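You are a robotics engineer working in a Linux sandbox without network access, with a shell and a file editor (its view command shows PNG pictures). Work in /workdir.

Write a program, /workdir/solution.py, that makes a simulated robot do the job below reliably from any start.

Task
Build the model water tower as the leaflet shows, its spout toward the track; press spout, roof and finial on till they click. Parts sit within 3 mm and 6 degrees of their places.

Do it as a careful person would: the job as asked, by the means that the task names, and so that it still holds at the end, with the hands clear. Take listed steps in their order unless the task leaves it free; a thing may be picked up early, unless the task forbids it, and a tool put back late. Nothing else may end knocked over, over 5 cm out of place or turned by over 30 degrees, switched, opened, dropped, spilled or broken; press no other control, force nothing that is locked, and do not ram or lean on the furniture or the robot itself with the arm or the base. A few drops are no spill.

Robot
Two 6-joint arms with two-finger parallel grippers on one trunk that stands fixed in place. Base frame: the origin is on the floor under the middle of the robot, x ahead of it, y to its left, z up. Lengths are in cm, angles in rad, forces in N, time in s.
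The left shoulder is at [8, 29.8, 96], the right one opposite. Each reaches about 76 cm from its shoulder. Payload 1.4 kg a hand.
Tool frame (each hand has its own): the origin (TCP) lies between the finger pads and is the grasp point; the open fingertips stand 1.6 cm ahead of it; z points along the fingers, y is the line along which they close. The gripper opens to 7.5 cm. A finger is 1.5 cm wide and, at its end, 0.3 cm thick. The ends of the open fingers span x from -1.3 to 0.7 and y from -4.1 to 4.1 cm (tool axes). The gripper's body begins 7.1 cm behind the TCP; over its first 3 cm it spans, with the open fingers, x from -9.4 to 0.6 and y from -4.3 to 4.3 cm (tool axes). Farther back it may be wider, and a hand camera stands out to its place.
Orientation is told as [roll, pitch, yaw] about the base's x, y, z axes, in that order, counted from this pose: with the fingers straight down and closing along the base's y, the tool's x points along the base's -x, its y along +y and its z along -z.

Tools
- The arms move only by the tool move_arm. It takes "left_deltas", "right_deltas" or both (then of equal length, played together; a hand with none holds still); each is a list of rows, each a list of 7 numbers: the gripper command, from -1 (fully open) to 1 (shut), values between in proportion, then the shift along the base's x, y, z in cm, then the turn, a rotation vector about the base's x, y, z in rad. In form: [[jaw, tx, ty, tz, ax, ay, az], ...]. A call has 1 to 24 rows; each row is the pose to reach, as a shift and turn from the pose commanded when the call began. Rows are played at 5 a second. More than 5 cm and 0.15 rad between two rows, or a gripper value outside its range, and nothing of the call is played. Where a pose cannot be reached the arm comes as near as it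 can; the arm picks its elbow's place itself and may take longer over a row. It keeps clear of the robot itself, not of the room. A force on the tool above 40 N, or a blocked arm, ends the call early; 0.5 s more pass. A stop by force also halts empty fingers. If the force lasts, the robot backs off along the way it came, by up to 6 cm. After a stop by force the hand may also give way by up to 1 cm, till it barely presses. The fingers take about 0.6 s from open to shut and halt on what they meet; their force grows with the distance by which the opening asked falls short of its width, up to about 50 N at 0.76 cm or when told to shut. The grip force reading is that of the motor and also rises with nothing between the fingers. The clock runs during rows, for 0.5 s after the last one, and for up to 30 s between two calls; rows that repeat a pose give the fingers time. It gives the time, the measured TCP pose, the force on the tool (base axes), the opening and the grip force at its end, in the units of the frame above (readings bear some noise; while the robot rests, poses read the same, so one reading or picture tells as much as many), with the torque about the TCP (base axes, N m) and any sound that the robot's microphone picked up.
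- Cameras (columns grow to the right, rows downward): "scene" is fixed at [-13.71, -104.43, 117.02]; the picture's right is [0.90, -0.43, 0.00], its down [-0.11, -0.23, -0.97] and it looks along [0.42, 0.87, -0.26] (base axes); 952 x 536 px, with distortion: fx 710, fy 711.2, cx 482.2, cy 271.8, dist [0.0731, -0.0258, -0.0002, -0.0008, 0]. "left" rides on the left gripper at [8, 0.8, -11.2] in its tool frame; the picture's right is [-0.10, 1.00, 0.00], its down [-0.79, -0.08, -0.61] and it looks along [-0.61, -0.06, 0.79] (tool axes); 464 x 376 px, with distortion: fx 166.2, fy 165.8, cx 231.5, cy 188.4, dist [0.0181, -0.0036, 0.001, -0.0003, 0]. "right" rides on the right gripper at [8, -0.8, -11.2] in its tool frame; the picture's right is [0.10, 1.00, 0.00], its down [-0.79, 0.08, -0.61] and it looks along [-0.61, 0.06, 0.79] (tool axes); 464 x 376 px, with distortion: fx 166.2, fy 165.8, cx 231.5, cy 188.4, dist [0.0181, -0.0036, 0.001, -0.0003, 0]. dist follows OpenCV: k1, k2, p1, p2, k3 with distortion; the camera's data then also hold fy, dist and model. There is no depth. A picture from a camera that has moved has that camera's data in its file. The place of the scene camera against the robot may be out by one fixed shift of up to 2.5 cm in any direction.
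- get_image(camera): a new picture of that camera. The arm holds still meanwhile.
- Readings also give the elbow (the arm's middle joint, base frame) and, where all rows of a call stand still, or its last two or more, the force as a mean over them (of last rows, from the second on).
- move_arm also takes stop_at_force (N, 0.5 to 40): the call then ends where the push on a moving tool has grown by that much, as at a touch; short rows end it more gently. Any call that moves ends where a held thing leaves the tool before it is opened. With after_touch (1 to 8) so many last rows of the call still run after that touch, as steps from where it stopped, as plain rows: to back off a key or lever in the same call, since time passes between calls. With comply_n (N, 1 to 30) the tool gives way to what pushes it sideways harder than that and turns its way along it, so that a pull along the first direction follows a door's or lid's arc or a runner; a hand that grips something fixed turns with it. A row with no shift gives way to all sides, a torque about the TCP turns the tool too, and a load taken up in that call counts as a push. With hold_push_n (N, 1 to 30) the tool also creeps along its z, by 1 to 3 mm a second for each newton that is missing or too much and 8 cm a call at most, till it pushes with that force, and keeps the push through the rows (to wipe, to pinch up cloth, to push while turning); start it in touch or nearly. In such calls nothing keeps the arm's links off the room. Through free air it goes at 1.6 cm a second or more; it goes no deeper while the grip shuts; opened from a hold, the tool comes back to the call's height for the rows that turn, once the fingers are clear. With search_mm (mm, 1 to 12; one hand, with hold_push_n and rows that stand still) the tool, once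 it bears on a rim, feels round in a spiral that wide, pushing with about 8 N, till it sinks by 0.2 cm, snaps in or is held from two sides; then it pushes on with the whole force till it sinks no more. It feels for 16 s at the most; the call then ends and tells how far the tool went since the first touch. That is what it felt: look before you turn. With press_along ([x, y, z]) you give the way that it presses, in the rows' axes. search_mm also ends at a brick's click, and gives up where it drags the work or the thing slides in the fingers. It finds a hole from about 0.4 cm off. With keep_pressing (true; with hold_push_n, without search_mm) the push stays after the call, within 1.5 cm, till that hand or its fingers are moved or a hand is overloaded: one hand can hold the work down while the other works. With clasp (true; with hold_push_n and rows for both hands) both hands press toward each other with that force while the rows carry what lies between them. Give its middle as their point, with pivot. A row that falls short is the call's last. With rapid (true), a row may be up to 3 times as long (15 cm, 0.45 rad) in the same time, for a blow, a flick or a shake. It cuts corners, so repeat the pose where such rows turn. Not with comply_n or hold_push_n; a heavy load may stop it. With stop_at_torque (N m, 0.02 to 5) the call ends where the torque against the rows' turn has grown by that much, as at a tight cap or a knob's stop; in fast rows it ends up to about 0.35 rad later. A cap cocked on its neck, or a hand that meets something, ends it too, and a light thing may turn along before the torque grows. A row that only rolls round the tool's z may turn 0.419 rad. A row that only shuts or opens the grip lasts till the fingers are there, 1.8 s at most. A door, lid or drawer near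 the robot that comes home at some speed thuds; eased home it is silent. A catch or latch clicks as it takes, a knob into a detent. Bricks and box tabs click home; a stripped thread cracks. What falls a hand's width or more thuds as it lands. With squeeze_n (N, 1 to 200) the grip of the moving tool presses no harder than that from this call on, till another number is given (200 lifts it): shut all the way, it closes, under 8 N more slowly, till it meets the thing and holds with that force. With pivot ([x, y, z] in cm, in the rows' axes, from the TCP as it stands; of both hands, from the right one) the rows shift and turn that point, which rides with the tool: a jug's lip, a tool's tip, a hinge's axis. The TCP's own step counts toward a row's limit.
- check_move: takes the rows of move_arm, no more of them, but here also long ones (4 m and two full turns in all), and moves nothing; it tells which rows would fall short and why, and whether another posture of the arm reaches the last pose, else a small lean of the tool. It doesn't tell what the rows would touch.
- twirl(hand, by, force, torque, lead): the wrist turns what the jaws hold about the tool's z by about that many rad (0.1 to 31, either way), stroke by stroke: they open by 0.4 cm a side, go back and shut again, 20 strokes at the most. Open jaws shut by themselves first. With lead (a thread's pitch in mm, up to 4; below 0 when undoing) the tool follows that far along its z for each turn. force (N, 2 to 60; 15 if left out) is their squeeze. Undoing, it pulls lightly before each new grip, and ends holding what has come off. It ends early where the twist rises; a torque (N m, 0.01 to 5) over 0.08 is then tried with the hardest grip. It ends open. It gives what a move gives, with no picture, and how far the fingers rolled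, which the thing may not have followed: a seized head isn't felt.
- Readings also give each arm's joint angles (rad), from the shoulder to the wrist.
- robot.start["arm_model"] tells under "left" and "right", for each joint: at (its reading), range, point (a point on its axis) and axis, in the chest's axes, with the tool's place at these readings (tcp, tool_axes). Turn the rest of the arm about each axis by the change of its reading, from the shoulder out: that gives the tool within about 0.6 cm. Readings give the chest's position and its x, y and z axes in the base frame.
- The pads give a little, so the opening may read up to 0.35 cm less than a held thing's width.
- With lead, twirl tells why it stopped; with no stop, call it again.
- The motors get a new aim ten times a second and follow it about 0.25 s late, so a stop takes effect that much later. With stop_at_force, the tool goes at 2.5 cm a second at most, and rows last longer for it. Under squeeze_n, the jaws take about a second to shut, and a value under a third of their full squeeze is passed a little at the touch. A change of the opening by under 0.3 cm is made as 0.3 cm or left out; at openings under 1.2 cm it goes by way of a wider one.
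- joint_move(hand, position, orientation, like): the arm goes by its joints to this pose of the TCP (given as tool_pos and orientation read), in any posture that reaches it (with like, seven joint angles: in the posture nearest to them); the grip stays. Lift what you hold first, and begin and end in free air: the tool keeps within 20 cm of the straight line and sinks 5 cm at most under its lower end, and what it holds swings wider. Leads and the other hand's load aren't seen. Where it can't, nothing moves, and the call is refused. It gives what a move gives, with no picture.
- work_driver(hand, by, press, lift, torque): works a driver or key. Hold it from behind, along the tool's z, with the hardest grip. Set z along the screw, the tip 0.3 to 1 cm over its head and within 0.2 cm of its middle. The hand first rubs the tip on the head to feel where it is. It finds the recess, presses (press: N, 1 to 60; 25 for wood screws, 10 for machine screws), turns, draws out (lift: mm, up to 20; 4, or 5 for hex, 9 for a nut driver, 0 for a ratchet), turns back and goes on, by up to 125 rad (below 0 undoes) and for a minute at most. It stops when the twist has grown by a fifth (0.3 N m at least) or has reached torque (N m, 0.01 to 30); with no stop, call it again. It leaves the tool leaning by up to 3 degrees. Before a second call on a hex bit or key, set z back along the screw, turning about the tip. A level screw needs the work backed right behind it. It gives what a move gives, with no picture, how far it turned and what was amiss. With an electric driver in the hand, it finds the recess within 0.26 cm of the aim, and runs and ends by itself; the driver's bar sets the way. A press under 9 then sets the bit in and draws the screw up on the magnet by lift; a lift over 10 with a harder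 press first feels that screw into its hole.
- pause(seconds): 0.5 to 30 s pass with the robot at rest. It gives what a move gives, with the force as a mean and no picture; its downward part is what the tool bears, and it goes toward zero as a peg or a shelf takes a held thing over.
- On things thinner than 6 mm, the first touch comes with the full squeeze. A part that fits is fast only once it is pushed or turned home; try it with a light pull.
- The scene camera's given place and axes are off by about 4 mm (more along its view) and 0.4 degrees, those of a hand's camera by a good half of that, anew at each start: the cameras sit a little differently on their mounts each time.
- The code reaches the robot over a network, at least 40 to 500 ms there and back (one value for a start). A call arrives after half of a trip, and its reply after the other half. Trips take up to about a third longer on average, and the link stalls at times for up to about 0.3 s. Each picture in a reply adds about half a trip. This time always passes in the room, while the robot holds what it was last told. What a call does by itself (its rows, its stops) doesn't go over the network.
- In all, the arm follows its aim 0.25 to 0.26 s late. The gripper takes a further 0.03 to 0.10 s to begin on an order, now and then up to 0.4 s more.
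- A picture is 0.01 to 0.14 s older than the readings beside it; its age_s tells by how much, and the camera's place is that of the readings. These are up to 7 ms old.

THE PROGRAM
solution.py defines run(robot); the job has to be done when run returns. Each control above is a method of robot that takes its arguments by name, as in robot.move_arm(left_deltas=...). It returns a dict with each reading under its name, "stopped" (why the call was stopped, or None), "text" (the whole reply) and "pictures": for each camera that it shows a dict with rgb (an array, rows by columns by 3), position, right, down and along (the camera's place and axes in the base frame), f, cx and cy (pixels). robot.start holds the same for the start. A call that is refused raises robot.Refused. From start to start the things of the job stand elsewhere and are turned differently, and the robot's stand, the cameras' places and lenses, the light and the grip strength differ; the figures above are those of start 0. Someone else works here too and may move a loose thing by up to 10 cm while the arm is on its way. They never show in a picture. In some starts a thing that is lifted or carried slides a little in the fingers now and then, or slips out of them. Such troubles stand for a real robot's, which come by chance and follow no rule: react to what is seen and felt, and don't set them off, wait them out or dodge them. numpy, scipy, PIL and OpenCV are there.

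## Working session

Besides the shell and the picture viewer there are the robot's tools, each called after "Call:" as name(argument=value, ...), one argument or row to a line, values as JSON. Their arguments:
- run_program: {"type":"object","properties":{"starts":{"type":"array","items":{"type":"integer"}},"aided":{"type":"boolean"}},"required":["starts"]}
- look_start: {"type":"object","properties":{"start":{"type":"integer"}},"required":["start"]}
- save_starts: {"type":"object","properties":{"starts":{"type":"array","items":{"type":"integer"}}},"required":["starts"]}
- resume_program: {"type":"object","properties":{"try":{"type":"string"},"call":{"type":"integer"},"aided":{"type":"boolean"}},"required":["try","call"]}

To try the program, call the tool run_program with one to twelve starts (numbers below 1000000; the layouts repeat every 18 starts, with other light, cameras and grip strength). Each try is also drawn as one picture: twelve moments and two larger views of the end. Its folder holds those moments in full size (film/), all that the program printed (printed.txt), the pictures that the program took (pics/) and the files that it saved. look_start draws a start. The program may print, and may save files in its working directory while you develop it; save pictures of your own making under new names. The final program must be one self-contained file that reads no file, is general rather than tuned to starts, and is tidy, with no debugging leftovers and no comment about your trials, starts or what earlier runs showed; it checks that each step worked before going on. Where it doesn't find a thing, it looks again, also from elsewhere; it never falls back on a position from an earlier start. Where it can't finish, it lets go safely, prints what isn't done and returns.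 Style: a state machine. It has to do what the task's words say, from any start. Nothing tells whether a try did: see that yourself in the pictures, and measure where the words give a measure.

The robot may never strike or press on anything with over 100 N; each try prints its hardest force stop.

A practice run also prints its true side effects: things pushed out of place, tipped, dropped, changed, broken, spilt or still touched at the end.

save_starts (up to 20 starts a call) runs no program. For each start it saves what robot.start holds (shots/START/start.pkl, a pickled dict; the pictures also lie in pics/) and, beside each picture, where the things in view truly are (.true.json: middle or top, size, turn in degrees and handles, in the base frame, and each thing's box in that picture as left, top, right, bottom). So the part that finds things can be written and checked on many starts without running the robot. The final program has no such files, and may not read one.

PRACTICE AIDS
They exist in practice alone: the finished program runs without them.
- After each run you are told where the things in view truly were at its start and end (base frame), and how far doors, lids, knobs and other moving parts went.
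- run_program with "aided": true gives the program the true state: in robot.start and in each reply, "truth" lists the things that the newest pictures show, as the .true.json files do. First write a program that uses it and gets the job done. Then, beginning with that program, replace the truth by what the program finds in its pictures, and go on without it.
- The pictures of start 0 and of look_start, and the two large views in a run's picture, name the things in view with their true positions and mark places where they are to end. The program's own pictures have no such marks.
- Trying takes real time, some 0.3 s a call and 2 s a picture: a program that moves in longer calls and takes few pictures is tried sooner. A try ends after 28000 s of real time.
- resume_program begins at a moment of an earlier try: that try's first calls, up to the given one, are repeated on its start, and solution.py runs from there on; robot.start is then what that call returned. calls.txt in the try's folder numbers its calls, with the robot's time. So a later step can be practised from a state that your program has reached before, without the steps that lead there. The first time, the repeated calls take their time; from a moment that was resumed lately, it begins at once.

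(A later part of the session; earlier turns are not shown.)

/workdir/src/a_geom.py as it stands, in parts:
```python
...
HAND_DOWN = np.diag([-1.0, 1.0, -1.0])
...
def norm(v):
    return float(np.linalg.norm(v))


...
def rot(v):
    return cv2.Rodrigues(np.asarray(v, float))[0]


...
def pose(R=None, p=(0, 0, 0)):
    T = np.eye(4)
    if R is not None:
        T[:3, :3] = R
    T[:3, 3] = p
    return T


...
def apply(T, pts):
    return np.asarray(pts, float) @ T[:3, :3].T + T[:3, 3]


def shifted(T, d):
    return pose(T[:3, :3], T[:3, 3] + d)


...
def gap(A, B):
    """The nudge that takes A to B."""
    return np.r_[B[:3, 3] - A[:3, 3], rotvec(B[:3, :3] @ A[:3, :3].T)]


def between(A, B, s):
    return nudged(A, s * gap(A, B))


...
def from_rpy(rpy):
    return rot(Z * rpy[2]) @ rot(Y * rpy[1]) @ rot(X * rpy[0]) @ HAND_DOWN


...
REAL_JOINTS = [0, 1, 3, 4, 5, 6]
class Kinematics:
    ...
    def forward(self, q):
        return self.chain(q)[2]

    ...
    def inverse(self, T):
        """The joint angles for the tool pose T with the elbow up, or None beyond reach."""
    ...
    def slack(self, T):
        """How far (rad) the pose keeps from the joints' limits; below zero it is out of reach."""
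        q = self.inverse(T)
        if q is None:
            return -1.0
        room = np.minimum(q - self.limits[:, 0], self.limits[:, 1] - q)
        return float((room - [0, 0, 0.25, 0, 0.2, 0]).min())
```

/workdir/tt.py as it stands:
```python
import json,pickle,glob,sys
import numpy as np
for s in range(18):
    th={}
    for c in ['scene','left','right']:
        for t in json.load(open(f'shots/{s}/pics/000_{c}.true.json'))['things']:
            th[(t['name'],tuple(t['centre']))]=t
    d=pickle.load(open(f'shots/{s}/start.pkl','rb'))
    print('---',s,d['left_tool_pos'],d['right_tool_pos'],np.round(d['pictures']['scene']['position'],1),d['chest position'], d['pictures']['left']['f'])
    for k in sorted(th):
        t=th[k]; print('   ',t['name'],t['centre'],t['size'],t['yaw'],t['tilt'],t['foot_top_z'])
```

```bash
cd /workdir; sed -i 's/for s in range(18)/for s in map(int,sys.argv[1:])/' tt.py; python3 tt.py 0 18 36 4 22 16 34 | cut -c1-120
```

```text
--- 0 [36.1, 26.51, 96.46] [29.08, -41.45, 96.52] [ -13.7 -104.4  117. ] [-0.0, 0.01, 96.01] 166.2
    frost casing [36.3, -27.0, 73.0] [2.0, 2.0, 6.9] -117.0 90 [72.0, 74.0]
    roof finial [51.3, 37.0, 73.2] [1.3, 1.3, 2.3] 170.0 90 [72.6, 73.9]
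    tank parts rack [47.5, 36.6, 72.8] [19.0, 22.0, 1.6] -84.0 0 [72.0, 73.6]
    tank platform [42.0, 38.1, 74.2] [5.8, 7.7, 1.7] -98.0 12 [72.6, 75.8]
    tank roof [37.9, 26.2, 74.3] [5.9, 5.9, 3.5] 69.0 0 [72.6, 76.1]
    tower ladder [52.5, -18.5, 79.2] [2.0, 0.8, 12.8] -90.0 0 [72.8, 85.6]
    trestle bent [42.5, -8.5, 76.6] [5.2, 0.8, 7.6] -90.0 0 [72.8, 80.4]
    trestle bent [52.5, -8.5, 76.6] [5.2, 0.8, 7.6] -90.0 0 [72.8, 80.4]
    trestle parts rack [47.5, -13.0, 72.8] [19.0, 22.0, 1.6] -90.0 0 [72.0, 73.6]
    water spout [53.1, 29.2, 73.2] [1.2, 4.2, 3.3] -66.0 90 [72.6, 73.8]
    water tank [51.0, 43.3, 75.1] [5.6, 5.5, 5.0] -146.0 0 [72.6, 77.6]
    water tower footing [56.7, 13.3, 73.0] [15.0, 16.0, 2.0] -81.0 0 [72.0, 74.0]
--- 18 [36.3, 26.29, 94.19] [36.87, -46.06, 93.97] [ -79.4 -158.5  169.4] [0.01, -0.02, 95.98] 166.2
    frost casing [36.3, -27.0, 73.0] [2.0, 2.0, 6.9] -117.0 90 [72.0, 74.0]
    tank parts rack [47.5, 36.6, 72.8] [19.0, 22.0, 1.6] -84.0 0 [72.0, 73.6]
    tank platform [42.0, 38.1, 74.2] [5.8, 7.7, 1.7] -98.0 12 [72.6, 75.8]
    tank roof [37.9, 26.2, 74.3] [5.9, 5.9, 3.5] 69.0 0 [72.6, 76.1]
    tower ladder [52.5, -18.5, 79.2] [2.0, 0.8, 12.8] -90.0 0 [72.8, 85.6]
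    trestle bent [42.5, -8.5, 76.6] [5.2, 0.8, 7.6] -90.0 0 [72.8, 80.4]
    trestle bent [52.5, -8.5, 76.6] [5.2, 0.8, 7.6] -90.0 0 [72.8, 80.4]
    trestle parts rack [47.5, -13.0, 72.8] [19.0, 22.0, 1.6] -90.0 0 [72.0, 73.6]
    water spout [53.1, 29.2, 73.2] [1.2, 4.2, 3.3] -66.0 90 [72.6, 73.8]
    water tank [51.0, 43.3, 75.1] [5.6, 5.5, 5.0] -146.0 0 [72.6, 77.6]
    water tower footing [56.7, 13.3, 73.0] [15.0, 16.0, 2.0] -81.0 0 [72.0, 74.0]
--- 36 [22.22, 50.46, 96.73] [29.16, -41.52, 98.99] [ 14.7 -17.3 176.5] [0.02, 0.0, 95.99] 166.2
    frost casing [36.3, -27.0, 73.0] [2.0, 2.0, 6.9] -117.0 90 [72.0, 74.0]
    roof finial [51.3, 37.0, 73.2] [1.3, 1.3, 2.3] 170.0 90 [72.6, 73.9]
    tank parts rack [47.5, 36.6, 72.8] [19.0, 22.0, 1.6] -84.0 0 [72.0, 73.6]
    tank platform [42.0, 38.1, 74.2] [5.8, 7.7, 1.7] -98.0 12 [72.6, 75.8]
    tank roof [37.9, 26.2, 74.3] [5.9, 5.9, 3.5] 69.0 0 [72.6, 76.1]
    tower ladder [52.5, -18.5, 79.2] [2.0, 0.8, 12.8] -90.0 0 [72.8, 85.6]
    trestle bent [42.5, -8.5, 76.6] [5.2, 0.8, 7.6] -90.0 0 [72.8, 80.4]
    trestle bent [52.5, -8.5, 76.6] [5.2, 0.8, 7.6] -90.0 0 [72.8, 80.4]
    trestle parts rack [47.5, -13.0, 72.8] [19.0, 22.0, 1.6] -90.0 0 [72.0, 73.6]
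    water spout [53.1, 29.2, 73.2] [1.2, 4.2, 3.3] -66.0 90 [72.6, 73.8]
    water tank [51.0, 43.3, 75.1] [5.6, 5.5, 5.0] -146.0 0 [72.6, 77.6]
    water tower footing [56.7, 13.3, 73.0] [15.0, 16.0, 2.0] -81.0 0 [72.0, 74.0]
--- 4 [32.58, 6.91, 94.25] [30.56, -24.99, 99.84] [ 21.9 -85.1 103.4] [-0.01, 0.01, 96.01] 166.2
    frost casing [43.3, -34.7, 76.1] [2.0, 2.0, 6.9] -96.0 0 [72.6, 79.5]
    roof finial [31.7, 24.3, 73.2] [1.3, 1.3, 2.3] 54.0 90 [72.5, 74.0]
    tank parts rack [41.2, 13.8, 72.8] [19.0, 22.0, 1.6] -98.0 0 [72.0, 73.6]
    tank platform [41.0, 25.0, 73.7] [5.8, 7.7, 1.7] -25.0 13 [72.0, 75.4]
    tank roof [30.8, 4.9, 74.2] [5.9, 5.9, 3.5] 4.0 13 [71.7, 76.7]
    tower ladder [42.8, -38.4, 79.2] [2.0, 0.8, 12.8] -88.0 0 [72.8, 85.6]
    trestle bent [32.4, -28.9, 76.6] [5.2, 0.8, 7.6] -88.0 0 [72.8, 80.4]
    trestle bent [42.4, -28.4, 76.6] [5.2, 0.8, 7.6] -88.0 0 [72.8, 80.4]
    trestle parts rack [37.6, -33.1, 72.8] [19.0, 22.0, 1.6] -88.0 0 [72.0, 73.6]
    water spout [47.2, 15.8, 73.2] [1.2, 4.2, 3.3] -86.0 90 [72.6, 73.8]
    water tank [49.3, 25.1, 74.8] [5.6, 5.5, 5.0] 83.0 6 [72.0, 77.6]
    water tower footing [31.5, -9.4, 73.0] [15.0, 16.0, 2.0] -167.0 0 [72.0, 74.0]
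    water tower leaflet [69.0, -7.2, 85.3] [42.0, 19.3, 26.5] -86.0 0 [72.0, 98.5]
--- 22 [29.58, 40.48, 94.09] [38.16, -32.76, 94.21] [ -1.7 -77.5 105.8] [-0.01, 0.01, 96.01] 166.2
    frost casing [43.3, -34.7, 76.1] [2.0, 2.0, 6.9] -96.0 0 [72.6, 79.5]
    roof finial [31.7, 24.3, 73.2] [1.3, 1.3, 2.3] 54.0 90 [72.5, 74.0]
    tank parts rack [41.2, 13.8, 72.8] [19.0, 22.0, 1.6] -98.0 0 [72.0, 73.6]
    tank platform [41.0, 25.0, 73.7] [5.8, 7.7, 1.7] -25.0 13 [72.0, 75.4]
    tank roof [30.8, 4.9, 74.2] [5.9, 5.9, 3.5] 4.0 13 [71.7, 76.7]
    tower ladder [42.8, -38.4, 79.2] [2.0, 0.8, 12.8] -88.0 0 [72.8, 85.6]
    trestle bent [32.4, -28.9, 76.6] [5.2, 0.8, 7.6] -88.0 0 [72.8, 80.4]
    trestle bent [42.4, -28.4, 76.6] [5.2, 0.8, 7.6] -88.0 0 [72.8, 80.4]
    trestle parts rack [37.6, -33.1, 72.8] [19.0, 22.0, 1.6] -88.0 0 [72.0, 73.6]
    water spout [47.2, 15.8, 73.2] [1.2, 4.2, 3.3] -86.0 90 [72.6, 73.8]
    water tank [49.3, 25.1, 74.8] [5.6, 5.5, 5.0] 83.0 6 [72.0, 77.6]
    water tower footing [31.5, -9.4, 73.0] [15.0, 16.0, 2.0] -167.0 0 [72.0, 74.0]
    water tower leaflet [69.0, -7.2, 85.3] [42.0, 19.3, 26.5] -86.0 0 [72.0, 98.5]
--- 16 [33.2, 21.64, 94.18] [27.2, -2.56, 94.2] [ -75.5 -212.2  196.6] [0.01, -0.01, 96.0] 166.2
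    frost casing [37.3, -3.5, 73.0] [2.0, 2.0, 6.9] -168.0 90 [72.0, 74.0]
    roof finial [27.4, 30.5, 72.6] [1.3, 1.3, 2.3] -58.0 90 [71.7, 73.6]
    tank parts rack [41.2, 31.8, 72.8] [19.0, 22.0, 1.6] -101.0 0 [72.0, 73.6]
    tank platform [31.6, 40.3, 73.9] [5.8, 7.7, 1.7] -68.0 13 [72.0, 75.9]
    tank roof [43.6, 25.2, 74.3] [5.9, 5.9, 3.5] 164.0 0 [72.6, 76.1]
    tower ladder [43.6, -23.1, 79.2] [2.0, 0.8, 12.8] -88.0 0 [72.8, 85.6]
    trestle bent [33.2, -13.5, 76.6] [5.2, 0.8, 7.6] -88.0 0 [72.8, 80.4]
    trestle bent [43.2, -13.1, 76.6] [5.2, 0.8, 7.6] -88.0 0 [72.8, 80.4]
    trestle parts rack [38.4, -17.8, 72.8] [19.0, 22.0, 1.6] -88.0 0 [72.0, 73.6]
    water spout [31.8, 29.0, 73.2] [1.2, 4.2, 3.3] -10.0 90 [72.6, 73.8]
    water tank [49.8, 33.2, 75.1] [5.6, 5.5, 5.0] -136.0 0 [72.6, 77.6]
    water tower footing [31.1, 10.2, 73.0] [15.0, 16.0, 2.0] -2.0 0 [72.0, 74.0]
--- 34 [28.27, 18.05, 100.51] [32.31, -8.77, 94.16] [-16.5 -88.8 134.8] [0.01, -0.0, 96.0] 166.2
    frost casing [37.3, -3.4, 73.0] [2.0, 2.0, 6.9] -168.0 90 [72.0, 74.0]
    roof finial [27.4, 30.5, 72.6] [1.3, 1.3, 2.3] -58.0 90 [71.7, 73.6]
    tank parts rack [41.2, 31.8, 72.8] [19.0, 22.0, 1.6] -101.0 0 [72.0, 73.6]
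    tank platform [31.6, 40.3, 73.9] [5.8, 7.7, 1.7] -68.0 13 [72.0, 75.9]
    tank roof [43.6, 25.2, 74.3] [5.9, 5.9, 3.5] 165.0 0 [72.6, 76.1]
    tower ladder [43.6, -23.1, 79.2] [2.0, 0.8, 12.8] -88.0 0 [72.8, 85.6]
    trestle bent [33.2, -13.5, 76.6] [5.2, 0.8, 7.6] -88.0 0 [72.8, 80.4]
    trestle bent [43.2, -13.1, 76.6] [5.2, 0.8, 7.6] -88.0 0 [72.8, 80.4]
    trestle parts rack [38.4, -17.8, 72.8] [19.0, 22.0, 1.6] -88.0 0 [72.0, 73.6]
    water spout [31.8, 29.0, 73.2] [1.2, 4.2, 3.3] -10.0 90 [72.6, 73.8]
    water tank [49.8, 33.2, 75.1] [5.6, 5.5, 5.0] -136.0 0 [72.6, 77.6]
    water tower footing [31.1, 10.2, 73.0] [15.0, 16.0, 2.0] -2.0 0 [72.0, 74.0]
    water tower leaflet [72.0, -5.2, 85.3] [42.0, 19.3, 26.5] -93.0 0 [72.0, 98.5]
```

```bash
cd /workdir; cat > dev/ex.py <<'E'
"""exploration helpers"""
import sys,pickle,time; sys.path.insert(0,'/workdir/src')
from a_geom import *
np.set_printoptions(precision=3,suppress=True,linewidth=200)
class A:
    def __init__(s,robot,h,log):
        s.r,s.h,s.log=robot,h,log
        d=robot.start
        s.chest=pose(np.array(d['chest axes']).T,d['chest position'])
        am=d.get('arm_model') or pickle.load(open('/workdir/shots/0/start.pkl','rb'))['arm_model']
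        s.k=Kinematics(am[h],s.chest)
        s.take(d); s.cmd=s.T.copy(); s.jaw=-1
    def take(s,r):
        s.last=r
        s.T=pose(from_rpy(r[s.h+'_orientation']),r[s.h+'_tool_pos']); s.q=np.array(r[s.h+'_joint angles'])[REAL_JOINTS]
        s.F=np.array(r[s.h+'_force']); s.w=r[s.h+'_grip_width']
    def rows(s,Ts,**kw):
        for i in range(0,len(Ts),24):
            part=Ts[i:i+24]
            r=s.r.move_arm(**{s.h+'_deltas':[[float(s.jaw)]+[float(x) for x in gap(s.cmd,T)] for T in part]},**kw)
            s.take(r); s.cmd=part[-1].copy()
            if r['stopped']:
                print('stopped',r['stopped']); s.cmd=s.T.copy(); return r
        return r
    def line(s,T,step=4,**kw):
        g=gap(s.cmd,T); n=int(max(norm(g[:3])/step,norm(g[3:])/0.13))+1
        return s.rows([between(s.cmd,T,(i+1)/n) for i in range(n)],**kw)
    def via(s,T,zsafe=97):
        """up, across in joint space, down"""
        up=shifted(s.cmd,Z*max(0,zsafe-s.cmd[2,3])); ov=shifted(T,Z*max(0,zsafe-T[2,3]))
        while s.k.slack(up)<0.0 and up[2,3]>s.cmd[2,3]: up=shifted(up,-Z)
        while s.k.slack(ov)<0.0 and ov[2,3]>T[2,3]: ov=shifted(ov,-Z)
        Ts=[]
        def seg(A,B):
            g=gap(A,B); n=int(max(norm(g[:3])/4,norm(g[3:])/0.13))+1
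            return [between(A,B,(i+1)/n) for i in range(n)]
        Ts+=seg(s.cmd,up)
        q0,q1=s.k.inverse(up),s.k.inverse(ov)
        n=2
        while True:
            P=[s.k.forward(q0+(q1-q0)*i/n) for i in range(n+1)]
            G=np.array([gap(a,b) for a,b in zip(P,P[1:])])
            if np.linalg.norm(G[:,:3],axis=1).max()<4.3 and np.linalg.norm(G[:,3:],axis=1).max()<0.135: break
            n+=1
        Ts+=P[1:]+seg(ov,T)
        return s.rows(Ts)
    def pic(s,tag='',cam=None):
        r=s.r.get_image(camera=cam or s.h); p=r['pictures'][cam or s.h]
        s.log.append(dict(tag=tag,hand=s.h,cam=cam or s.h,pic=p,q=s.q,T=s.T,cmd=s.cmd,w=s.w,truth=r.get('truth')))
        return p
def tilted(az,tilt,roll=0):
    return rot(Z*az)@rot(-Y*tilt)@HAND_DOWN@rot(Z*roll)
def save(log,name='log.pkl'): pickle.dump(log,open(name,'wb'))
E
cat > solution.py <<'E'
import sys; sys.path.insert(0,'/workdir/dev')
from ex import *
def run(robot):
    log=[]
    L,R=A(robot,'left',log),A(robot,'right',log)
    th={}
    for t in robot.start['truth']: th.setdefault(t['name'],t)
    L.via(pose(tilted(0.6,0.2),[30,48,100]))
    def views(a,name,clear,specs):
        t=th[name]; c=np.array(t['centre']); 
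        base=a.k.points[0]; az0=math.atan2(c[1]-base[1],c[0]-base[0])
        for daz,tilt in specs:
            Rm=tilted(az0+daz,tilt)
            d=2.5
            while True:
                T=pose(Rm,c-Rm@np.array([2.5,0,d]))
                if apply(T,[0,0,1.6])[2]>clear and apply(T,[9,0,-11])[2]>clear+1.5: break
                d+=0.3
            if a.k.slack(T)<0.02: print('skip',name,daz,tilt); continue
            a.via(T,zsafe=clear+6); a.pic(name)
    S=[(0,0),(1.2,0),(-1.2,0),(1.9,-0.2),(-1.9,-0.2),(0,-0.4),(0,0.5),(0.8,0.5),(-0.8,0.5)]
    views(R,'water tower footing',78,[(0,0),(1.0,0),(1.9,0),(0,-0.4),(1.9,-0.4),(0.5,0.4)])
    R.via(shifted(R.cmd,Z*15))
    views(R,'trestle bent',83,[(0,0),(0.6,0),(1.5,0),(0,0.5),(0.5,0.5)])
    views(R,'tower ladder',87.5,[(0,0),(-0.8,0),(0,0.6),(0.6,0.6)])
    R.via(pose(tilted(-0.6,0.2),[30,-48,100]))
    for n,cl in (('tank platform',77),('water tank',79),('water spout',76),('tank roof',78),('roof finial',76)):
        L.via(shifted(L.cmd,Z*max(0,86-L.cmd[2,3])),86)
        views(L,n,cl,S)
    save(log)
E
```

```text
(no output)
```

Call:
run_program(
  starts=[4],
  aided=true,
)

```text
start 4: the program ran to its end; ended at 283 s after 128 calls; force stops 0; side effects: none; picture: runs/005_start4/film.png
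truly, at the start (base frame, cm): water tower footing middle [31.5, -9.4, 73.0], turned -167.0 degrees; frost casing middle [43.3, -34.7, 76.1], turned -96.0 degrees; trestle bent middle [32.4, -28.9, 76.6], turned -88.0 degrees; trestle bent middle [42.4, -28.4, 76.6], turned -88.0 degrees; tank platform middle [41.0, 25.0, 73.7], turned -25.0 degrees; water tank middle [49.3, 25.1, 74.8], turned 83.0 degrees; tower ladder middle [42.8, -38.4, 79.2], turned -88.0 degrees; water spout middle [47.2, 15.8, 73.2], turned -86.0 degrees; tank roof middle [30.8, 4.9, 74.2], turned 4.0 degrees; roof finial middle [31.7, 24.3, 73.2], turned 54.0 degrees; tank parts rack middle [41.2, 13.8, 72.8], turned -98.0 degrees; trestle parts rack middle [37.6, -33.1, 72.8], turned -88.0 degrees; water tower leaflet middle [69.0, -7.2, 85.3], turned -86.0 degrees
truly, at the end (base frame, cm): water tower footing middle [31.5, -9.4, 73.0], turned -167.0 degrees; frost casing middle [43.3, -34.7, 76.1], turned -96.0 degrees; trestle bent middle [32.4, -28.9, 76.6], turned -88.0 degrees; trestle bent middle [42.4, -28.4, 76.6], turned -88.0 degrees; tank platform middle [41.0, 25.0, 73.7], turned -25.0 degrees; water tank middle [49.3, 25.1, 74.8], turned 83.0 degrees; tower ladder middle [42.8, -38.4, 79.2], turned -88.0 degrees; water spout middle [47.2, 15.8, 73.2], turned -86.0 degrees; tank roof middle [30.8, 4.9, 74.2], turned 4.0 degrees; roof finial middle [31.7, 24.3, 73.2], turned 54.0 degrees; tank parts rack middle [41.2, 13.8, 72.8], turned -98.0 degrees; trestle parts rack middle [37.6, -33.1, 72.8], turned -88.0 degrees
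stopped stopped in row 13 (left hand): the arm was blocked (forearm on something outside); the commanded pose is now the measured one
skip water tower footing 0 -0.4
skip tank platform 0 -0.4
skip water tank 0 -0.4
skip water spout 0 -0.4
skip tank roof 0 -0.4
```

```bash
cd /workdir; cat > dev/sheet.py <<'E'
import sys,pickle,numpy as np,cv2
log=pickle.load(open(sys.argv[1],'rb')); tag=sys.argv[2]; 
box=[int(v) for v in sys.argv[3].split(',')] if len(sys.argv)>3 else [0,0,464,376]
sc=float(sys.argv[4]) if len(sys.argv)>4 else 1; cols=int(sys.argv[5]) if len(sys.argv)>5 else 3
ims=[]
for i,e in enumerate(log):
    if tag in e['tag']:
        im=e['pic']['rgb'][box[1]:box[3],box[0]:box[2]]
        if e['cam']!='scene': im=im[::-1,::-1]
        im=cv2.resize(np.ascontiguousarray(im),None,fx=sc,fy=sc,interpolation=cv2.INTER_CUBIC)
        cv2.putText(im,str(i),(4,18),0,0.6,(255,255,0),2); ims.append(im)
while len(ims)%cols: ims.append(ims[0]*0)
cv2.imwrite('/workdir/m.png',np.vstack([np.hstack(ims[i:i+cols]) for i in range(0,len(ims),cols)])[...,::-1])
E
python3 dev/sheet.py runs/005_start4/log.pkl footing 72,20,392,260 2 3
```

```text
(no output)
```

View /workdir/m.png

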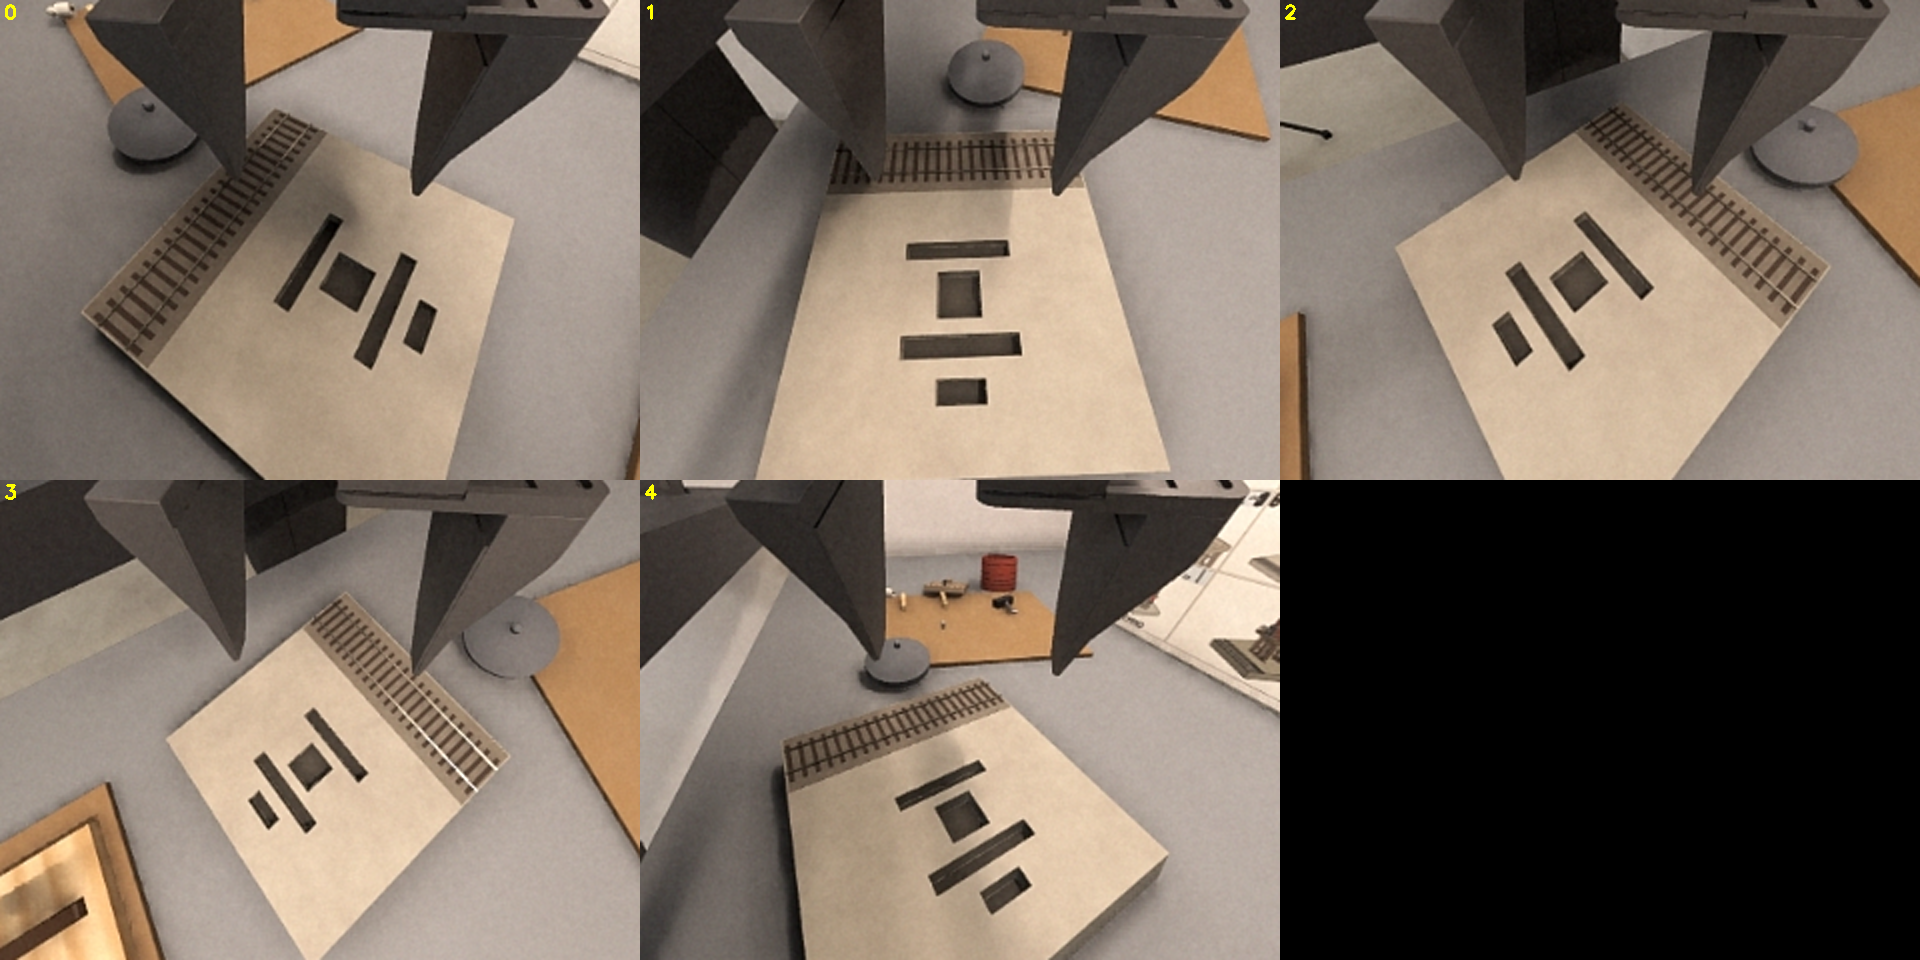

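```bash
cd /workdir; python3 dev/sheet.py runs/005_start4/log.pkl platform 162,90,302,210 3.4 4; cp m.png m1.png;  python3 dev/sheet.py runs/005_start4/log.pkl spout 182,105,282,195 4.7 4; cp m.png m2.png; python3 dev/sheet.py runs/005_start4/log.pkl "water tank" 162,90,302,210 3.4 4; cp m.png m3.png; python3 dev/sheet.py runs/005_start4/log.pkl "bent" 132,60,332,260 3.2 3
```

```text
(no output)
```

View /workdir/m1.png

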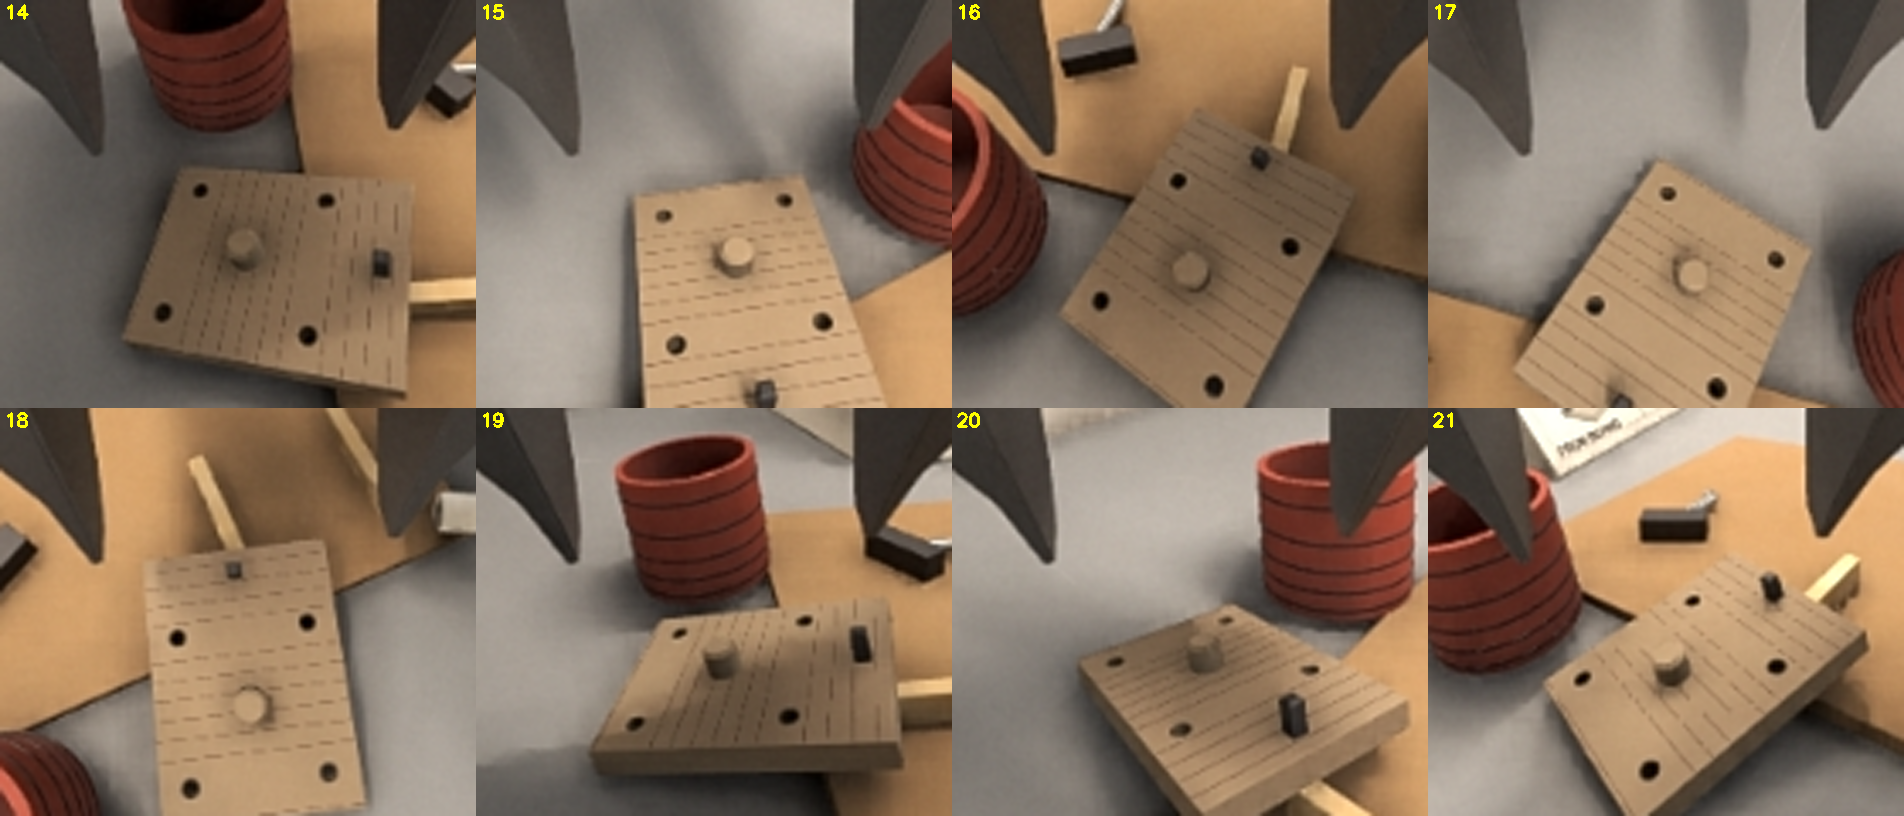

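View /workdir/m2.png

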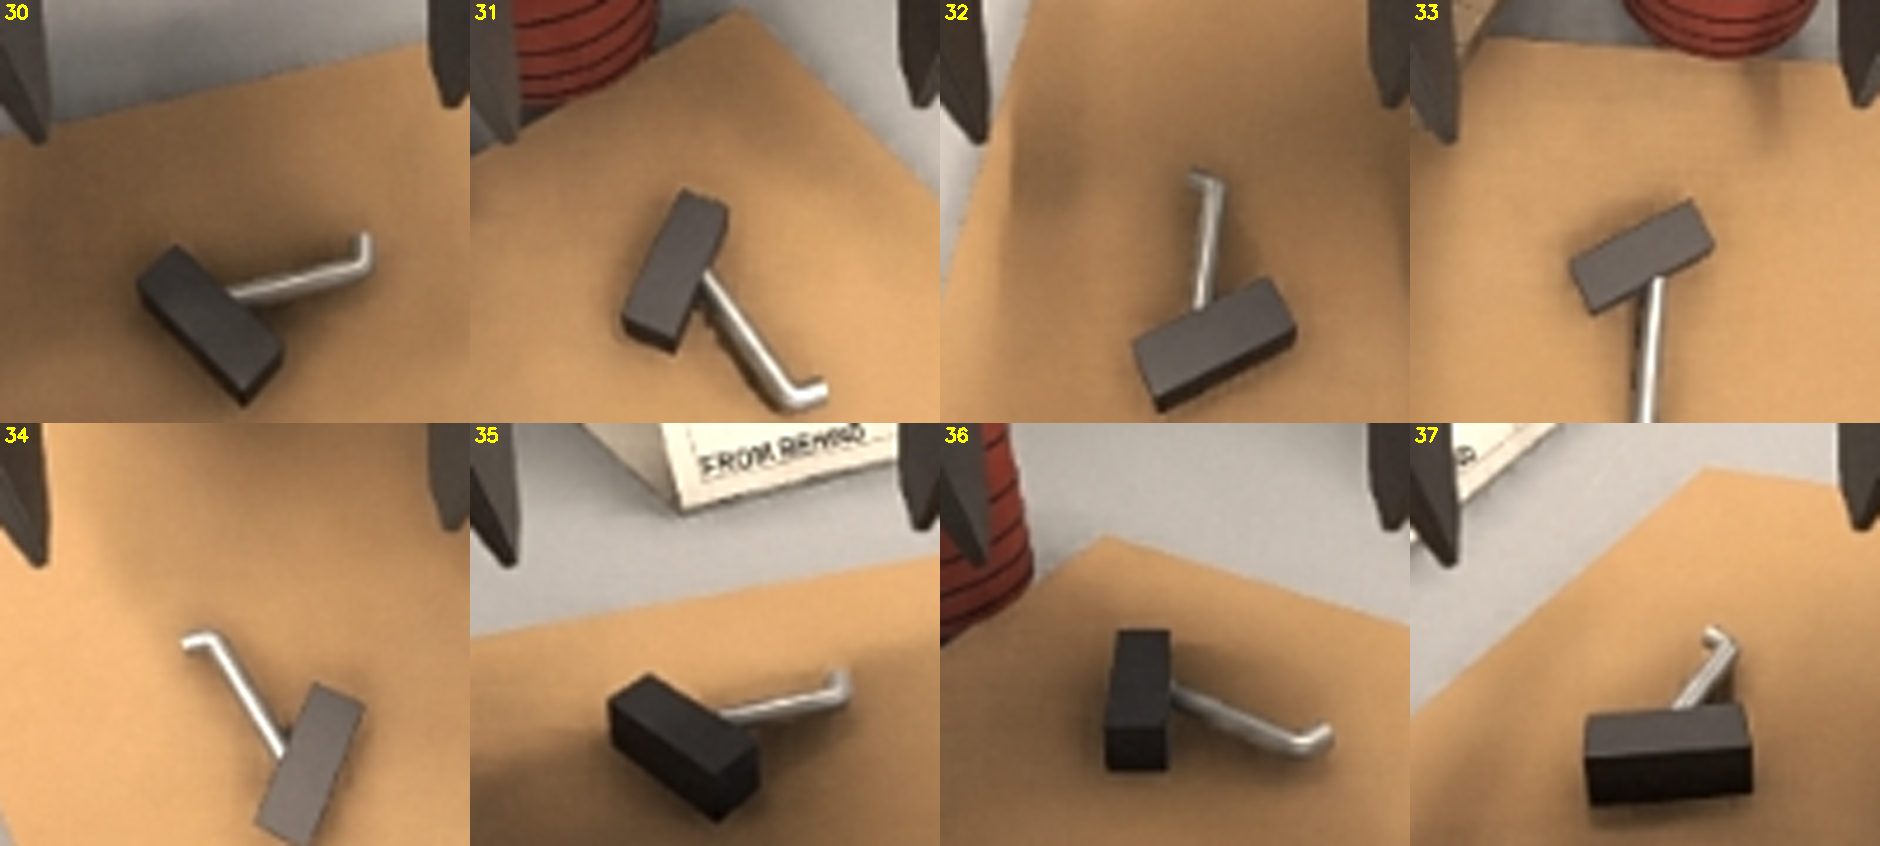

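View /workdir/m3.png

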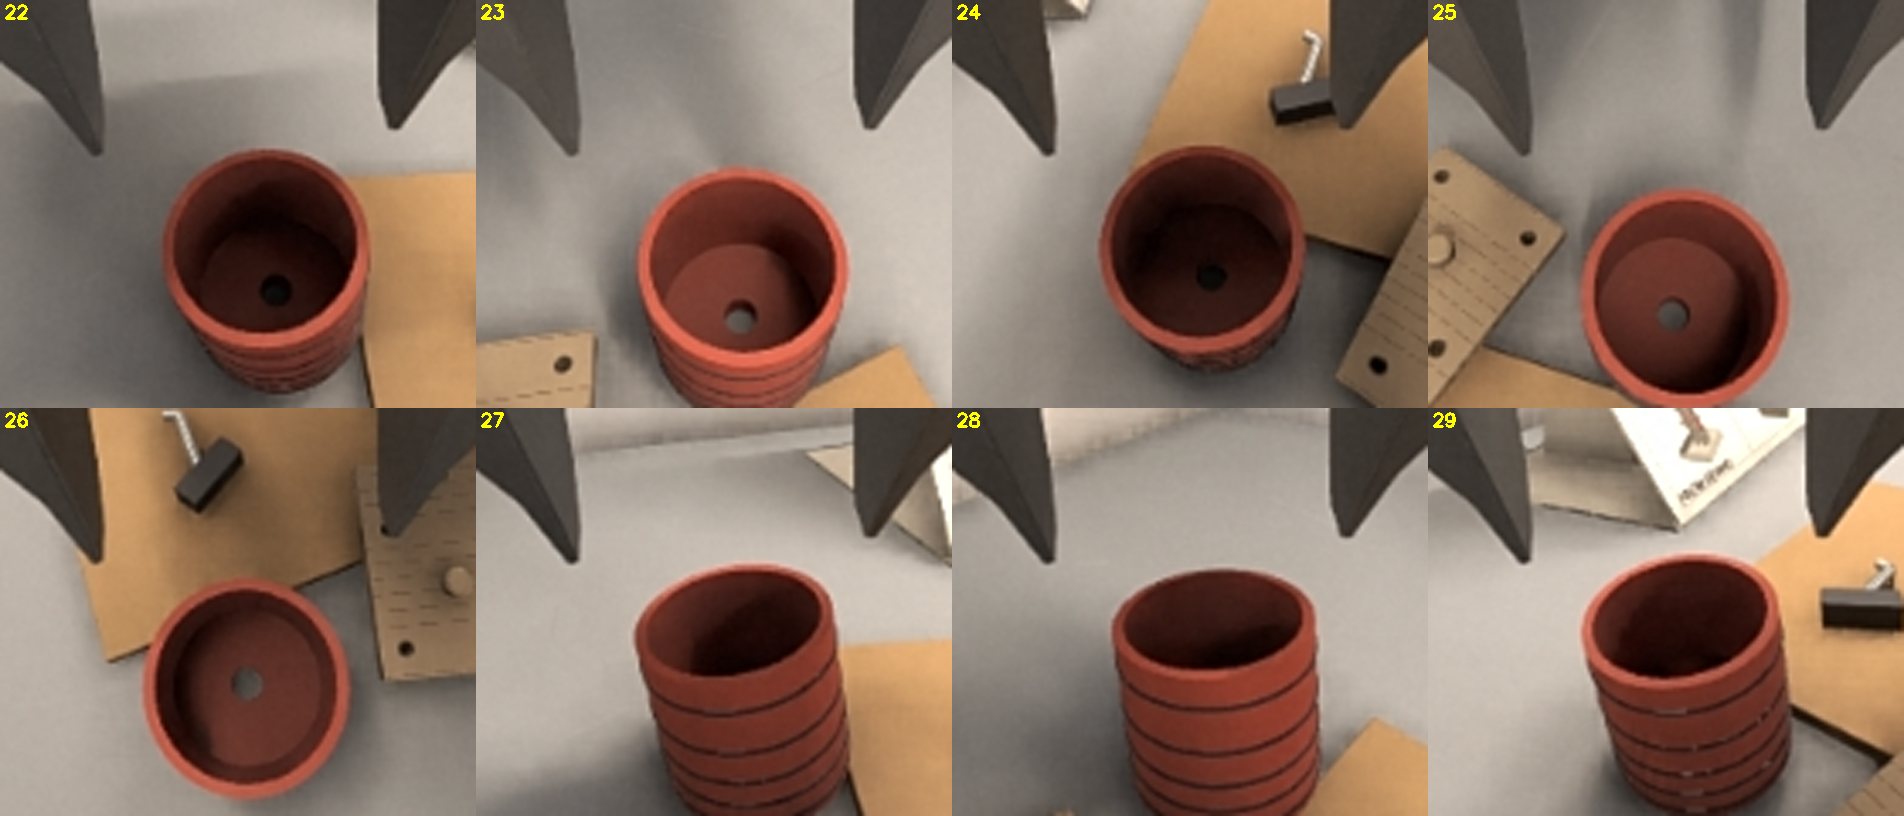

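View /workdir/m.png

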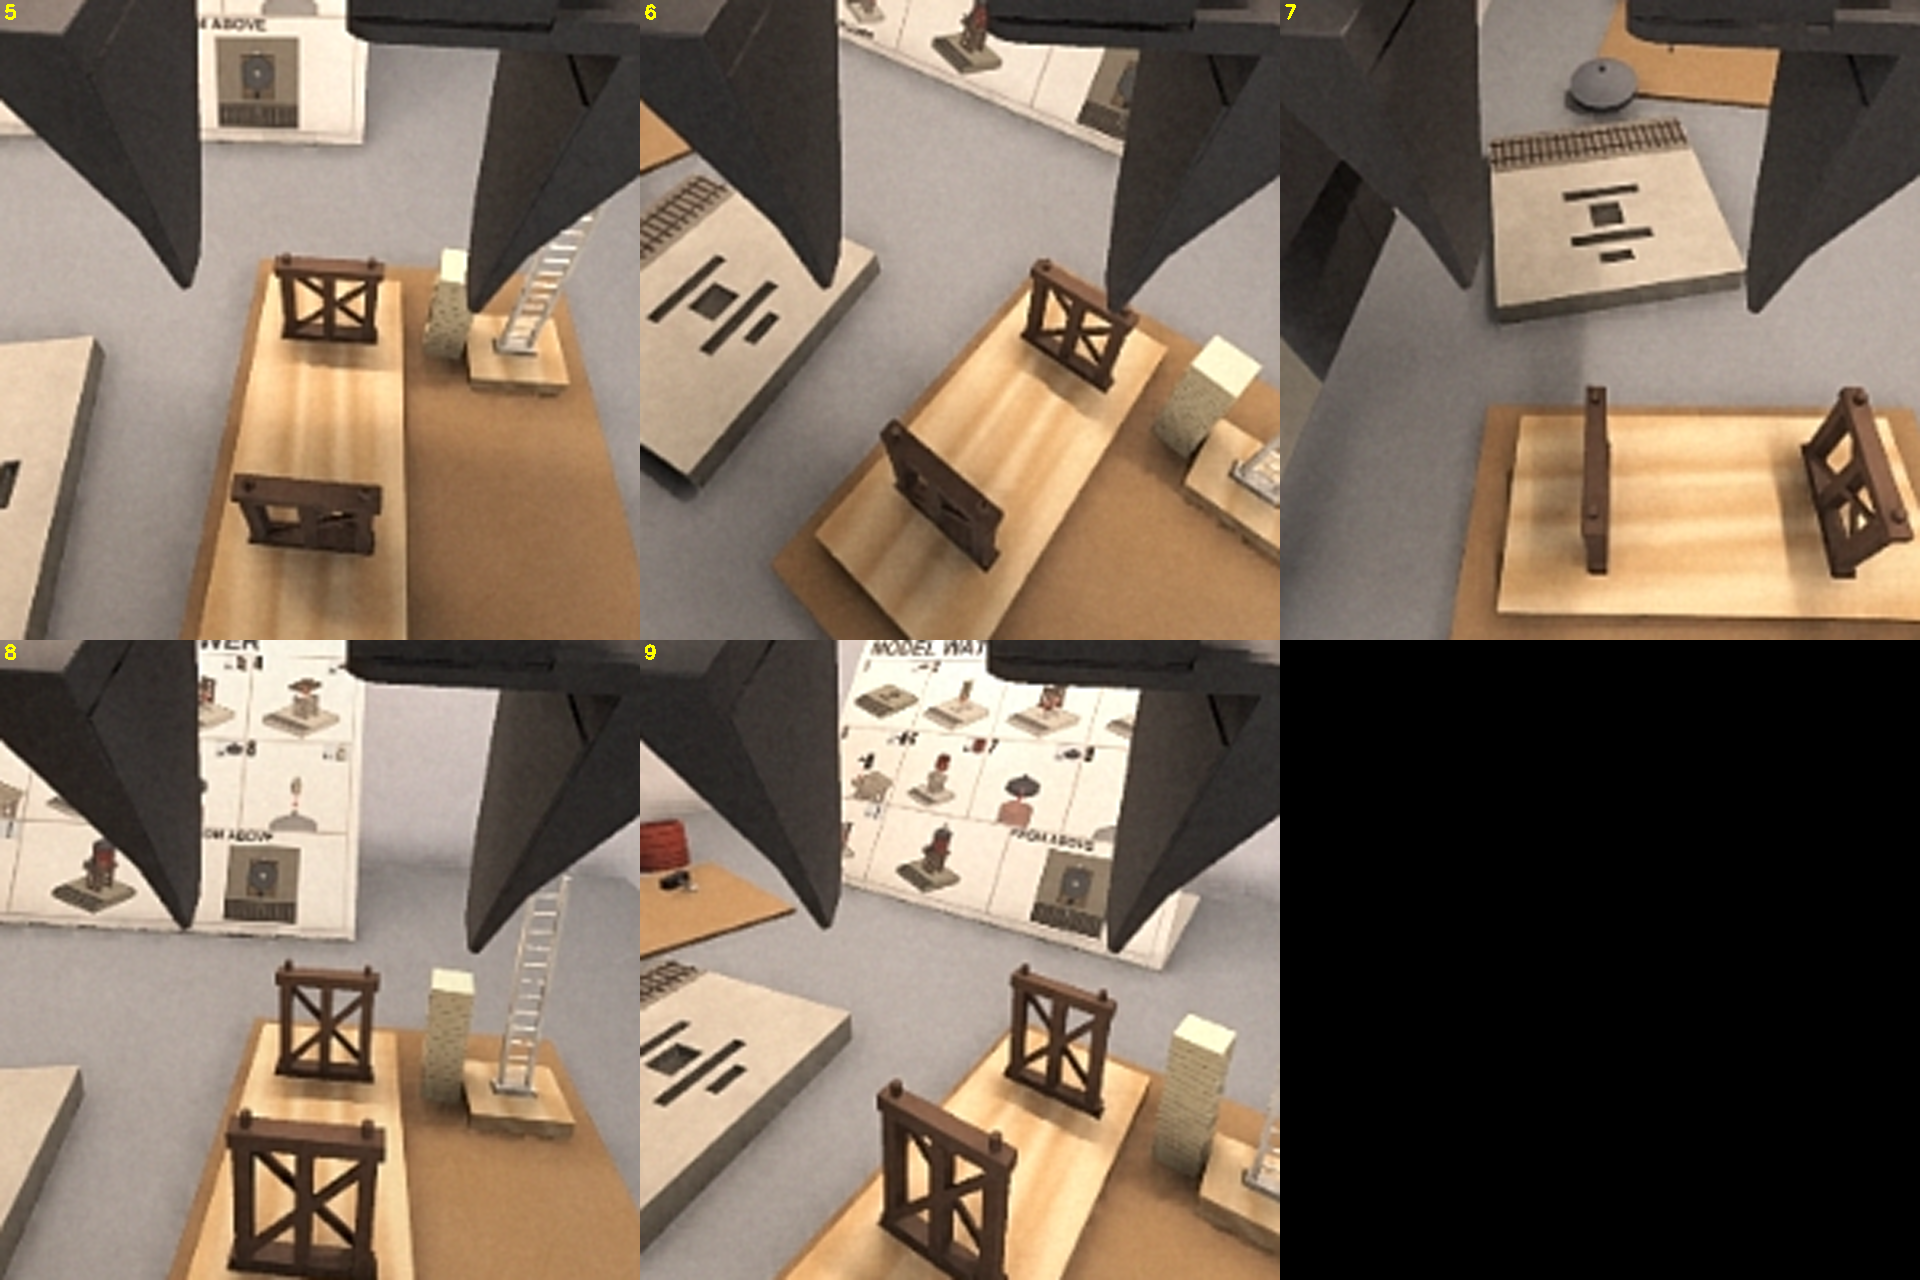

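```bash
cd /workdir; python3 dev/sheet.py runs/005_start4/log.pkl "tank roof" 172,90,292,190 3.5 4; cp m.png m1.png;  python3 dev/sheet.py runs/005_start4/log.pkl finial 197,115,267,185 4.8 5; cp m.png m2.png; python3 dev/sheet.py runs/005_start4/log.pkl "ladder" 152,70,312,230 2.6 4; python3 -c "
import cv2,numpy as np
a=[cv2.imread(f'/workdir/{n}.png') for n in ('m1','m2','m')]; w=max(x.shape[1] for x in a)
cv2.imwrite('/workdir/m.png',np.vstack([np.pad(x,((0,0),(0,w-x.shape[1]),(0,0))) for x in a]))"
```

```text
(no output)
```

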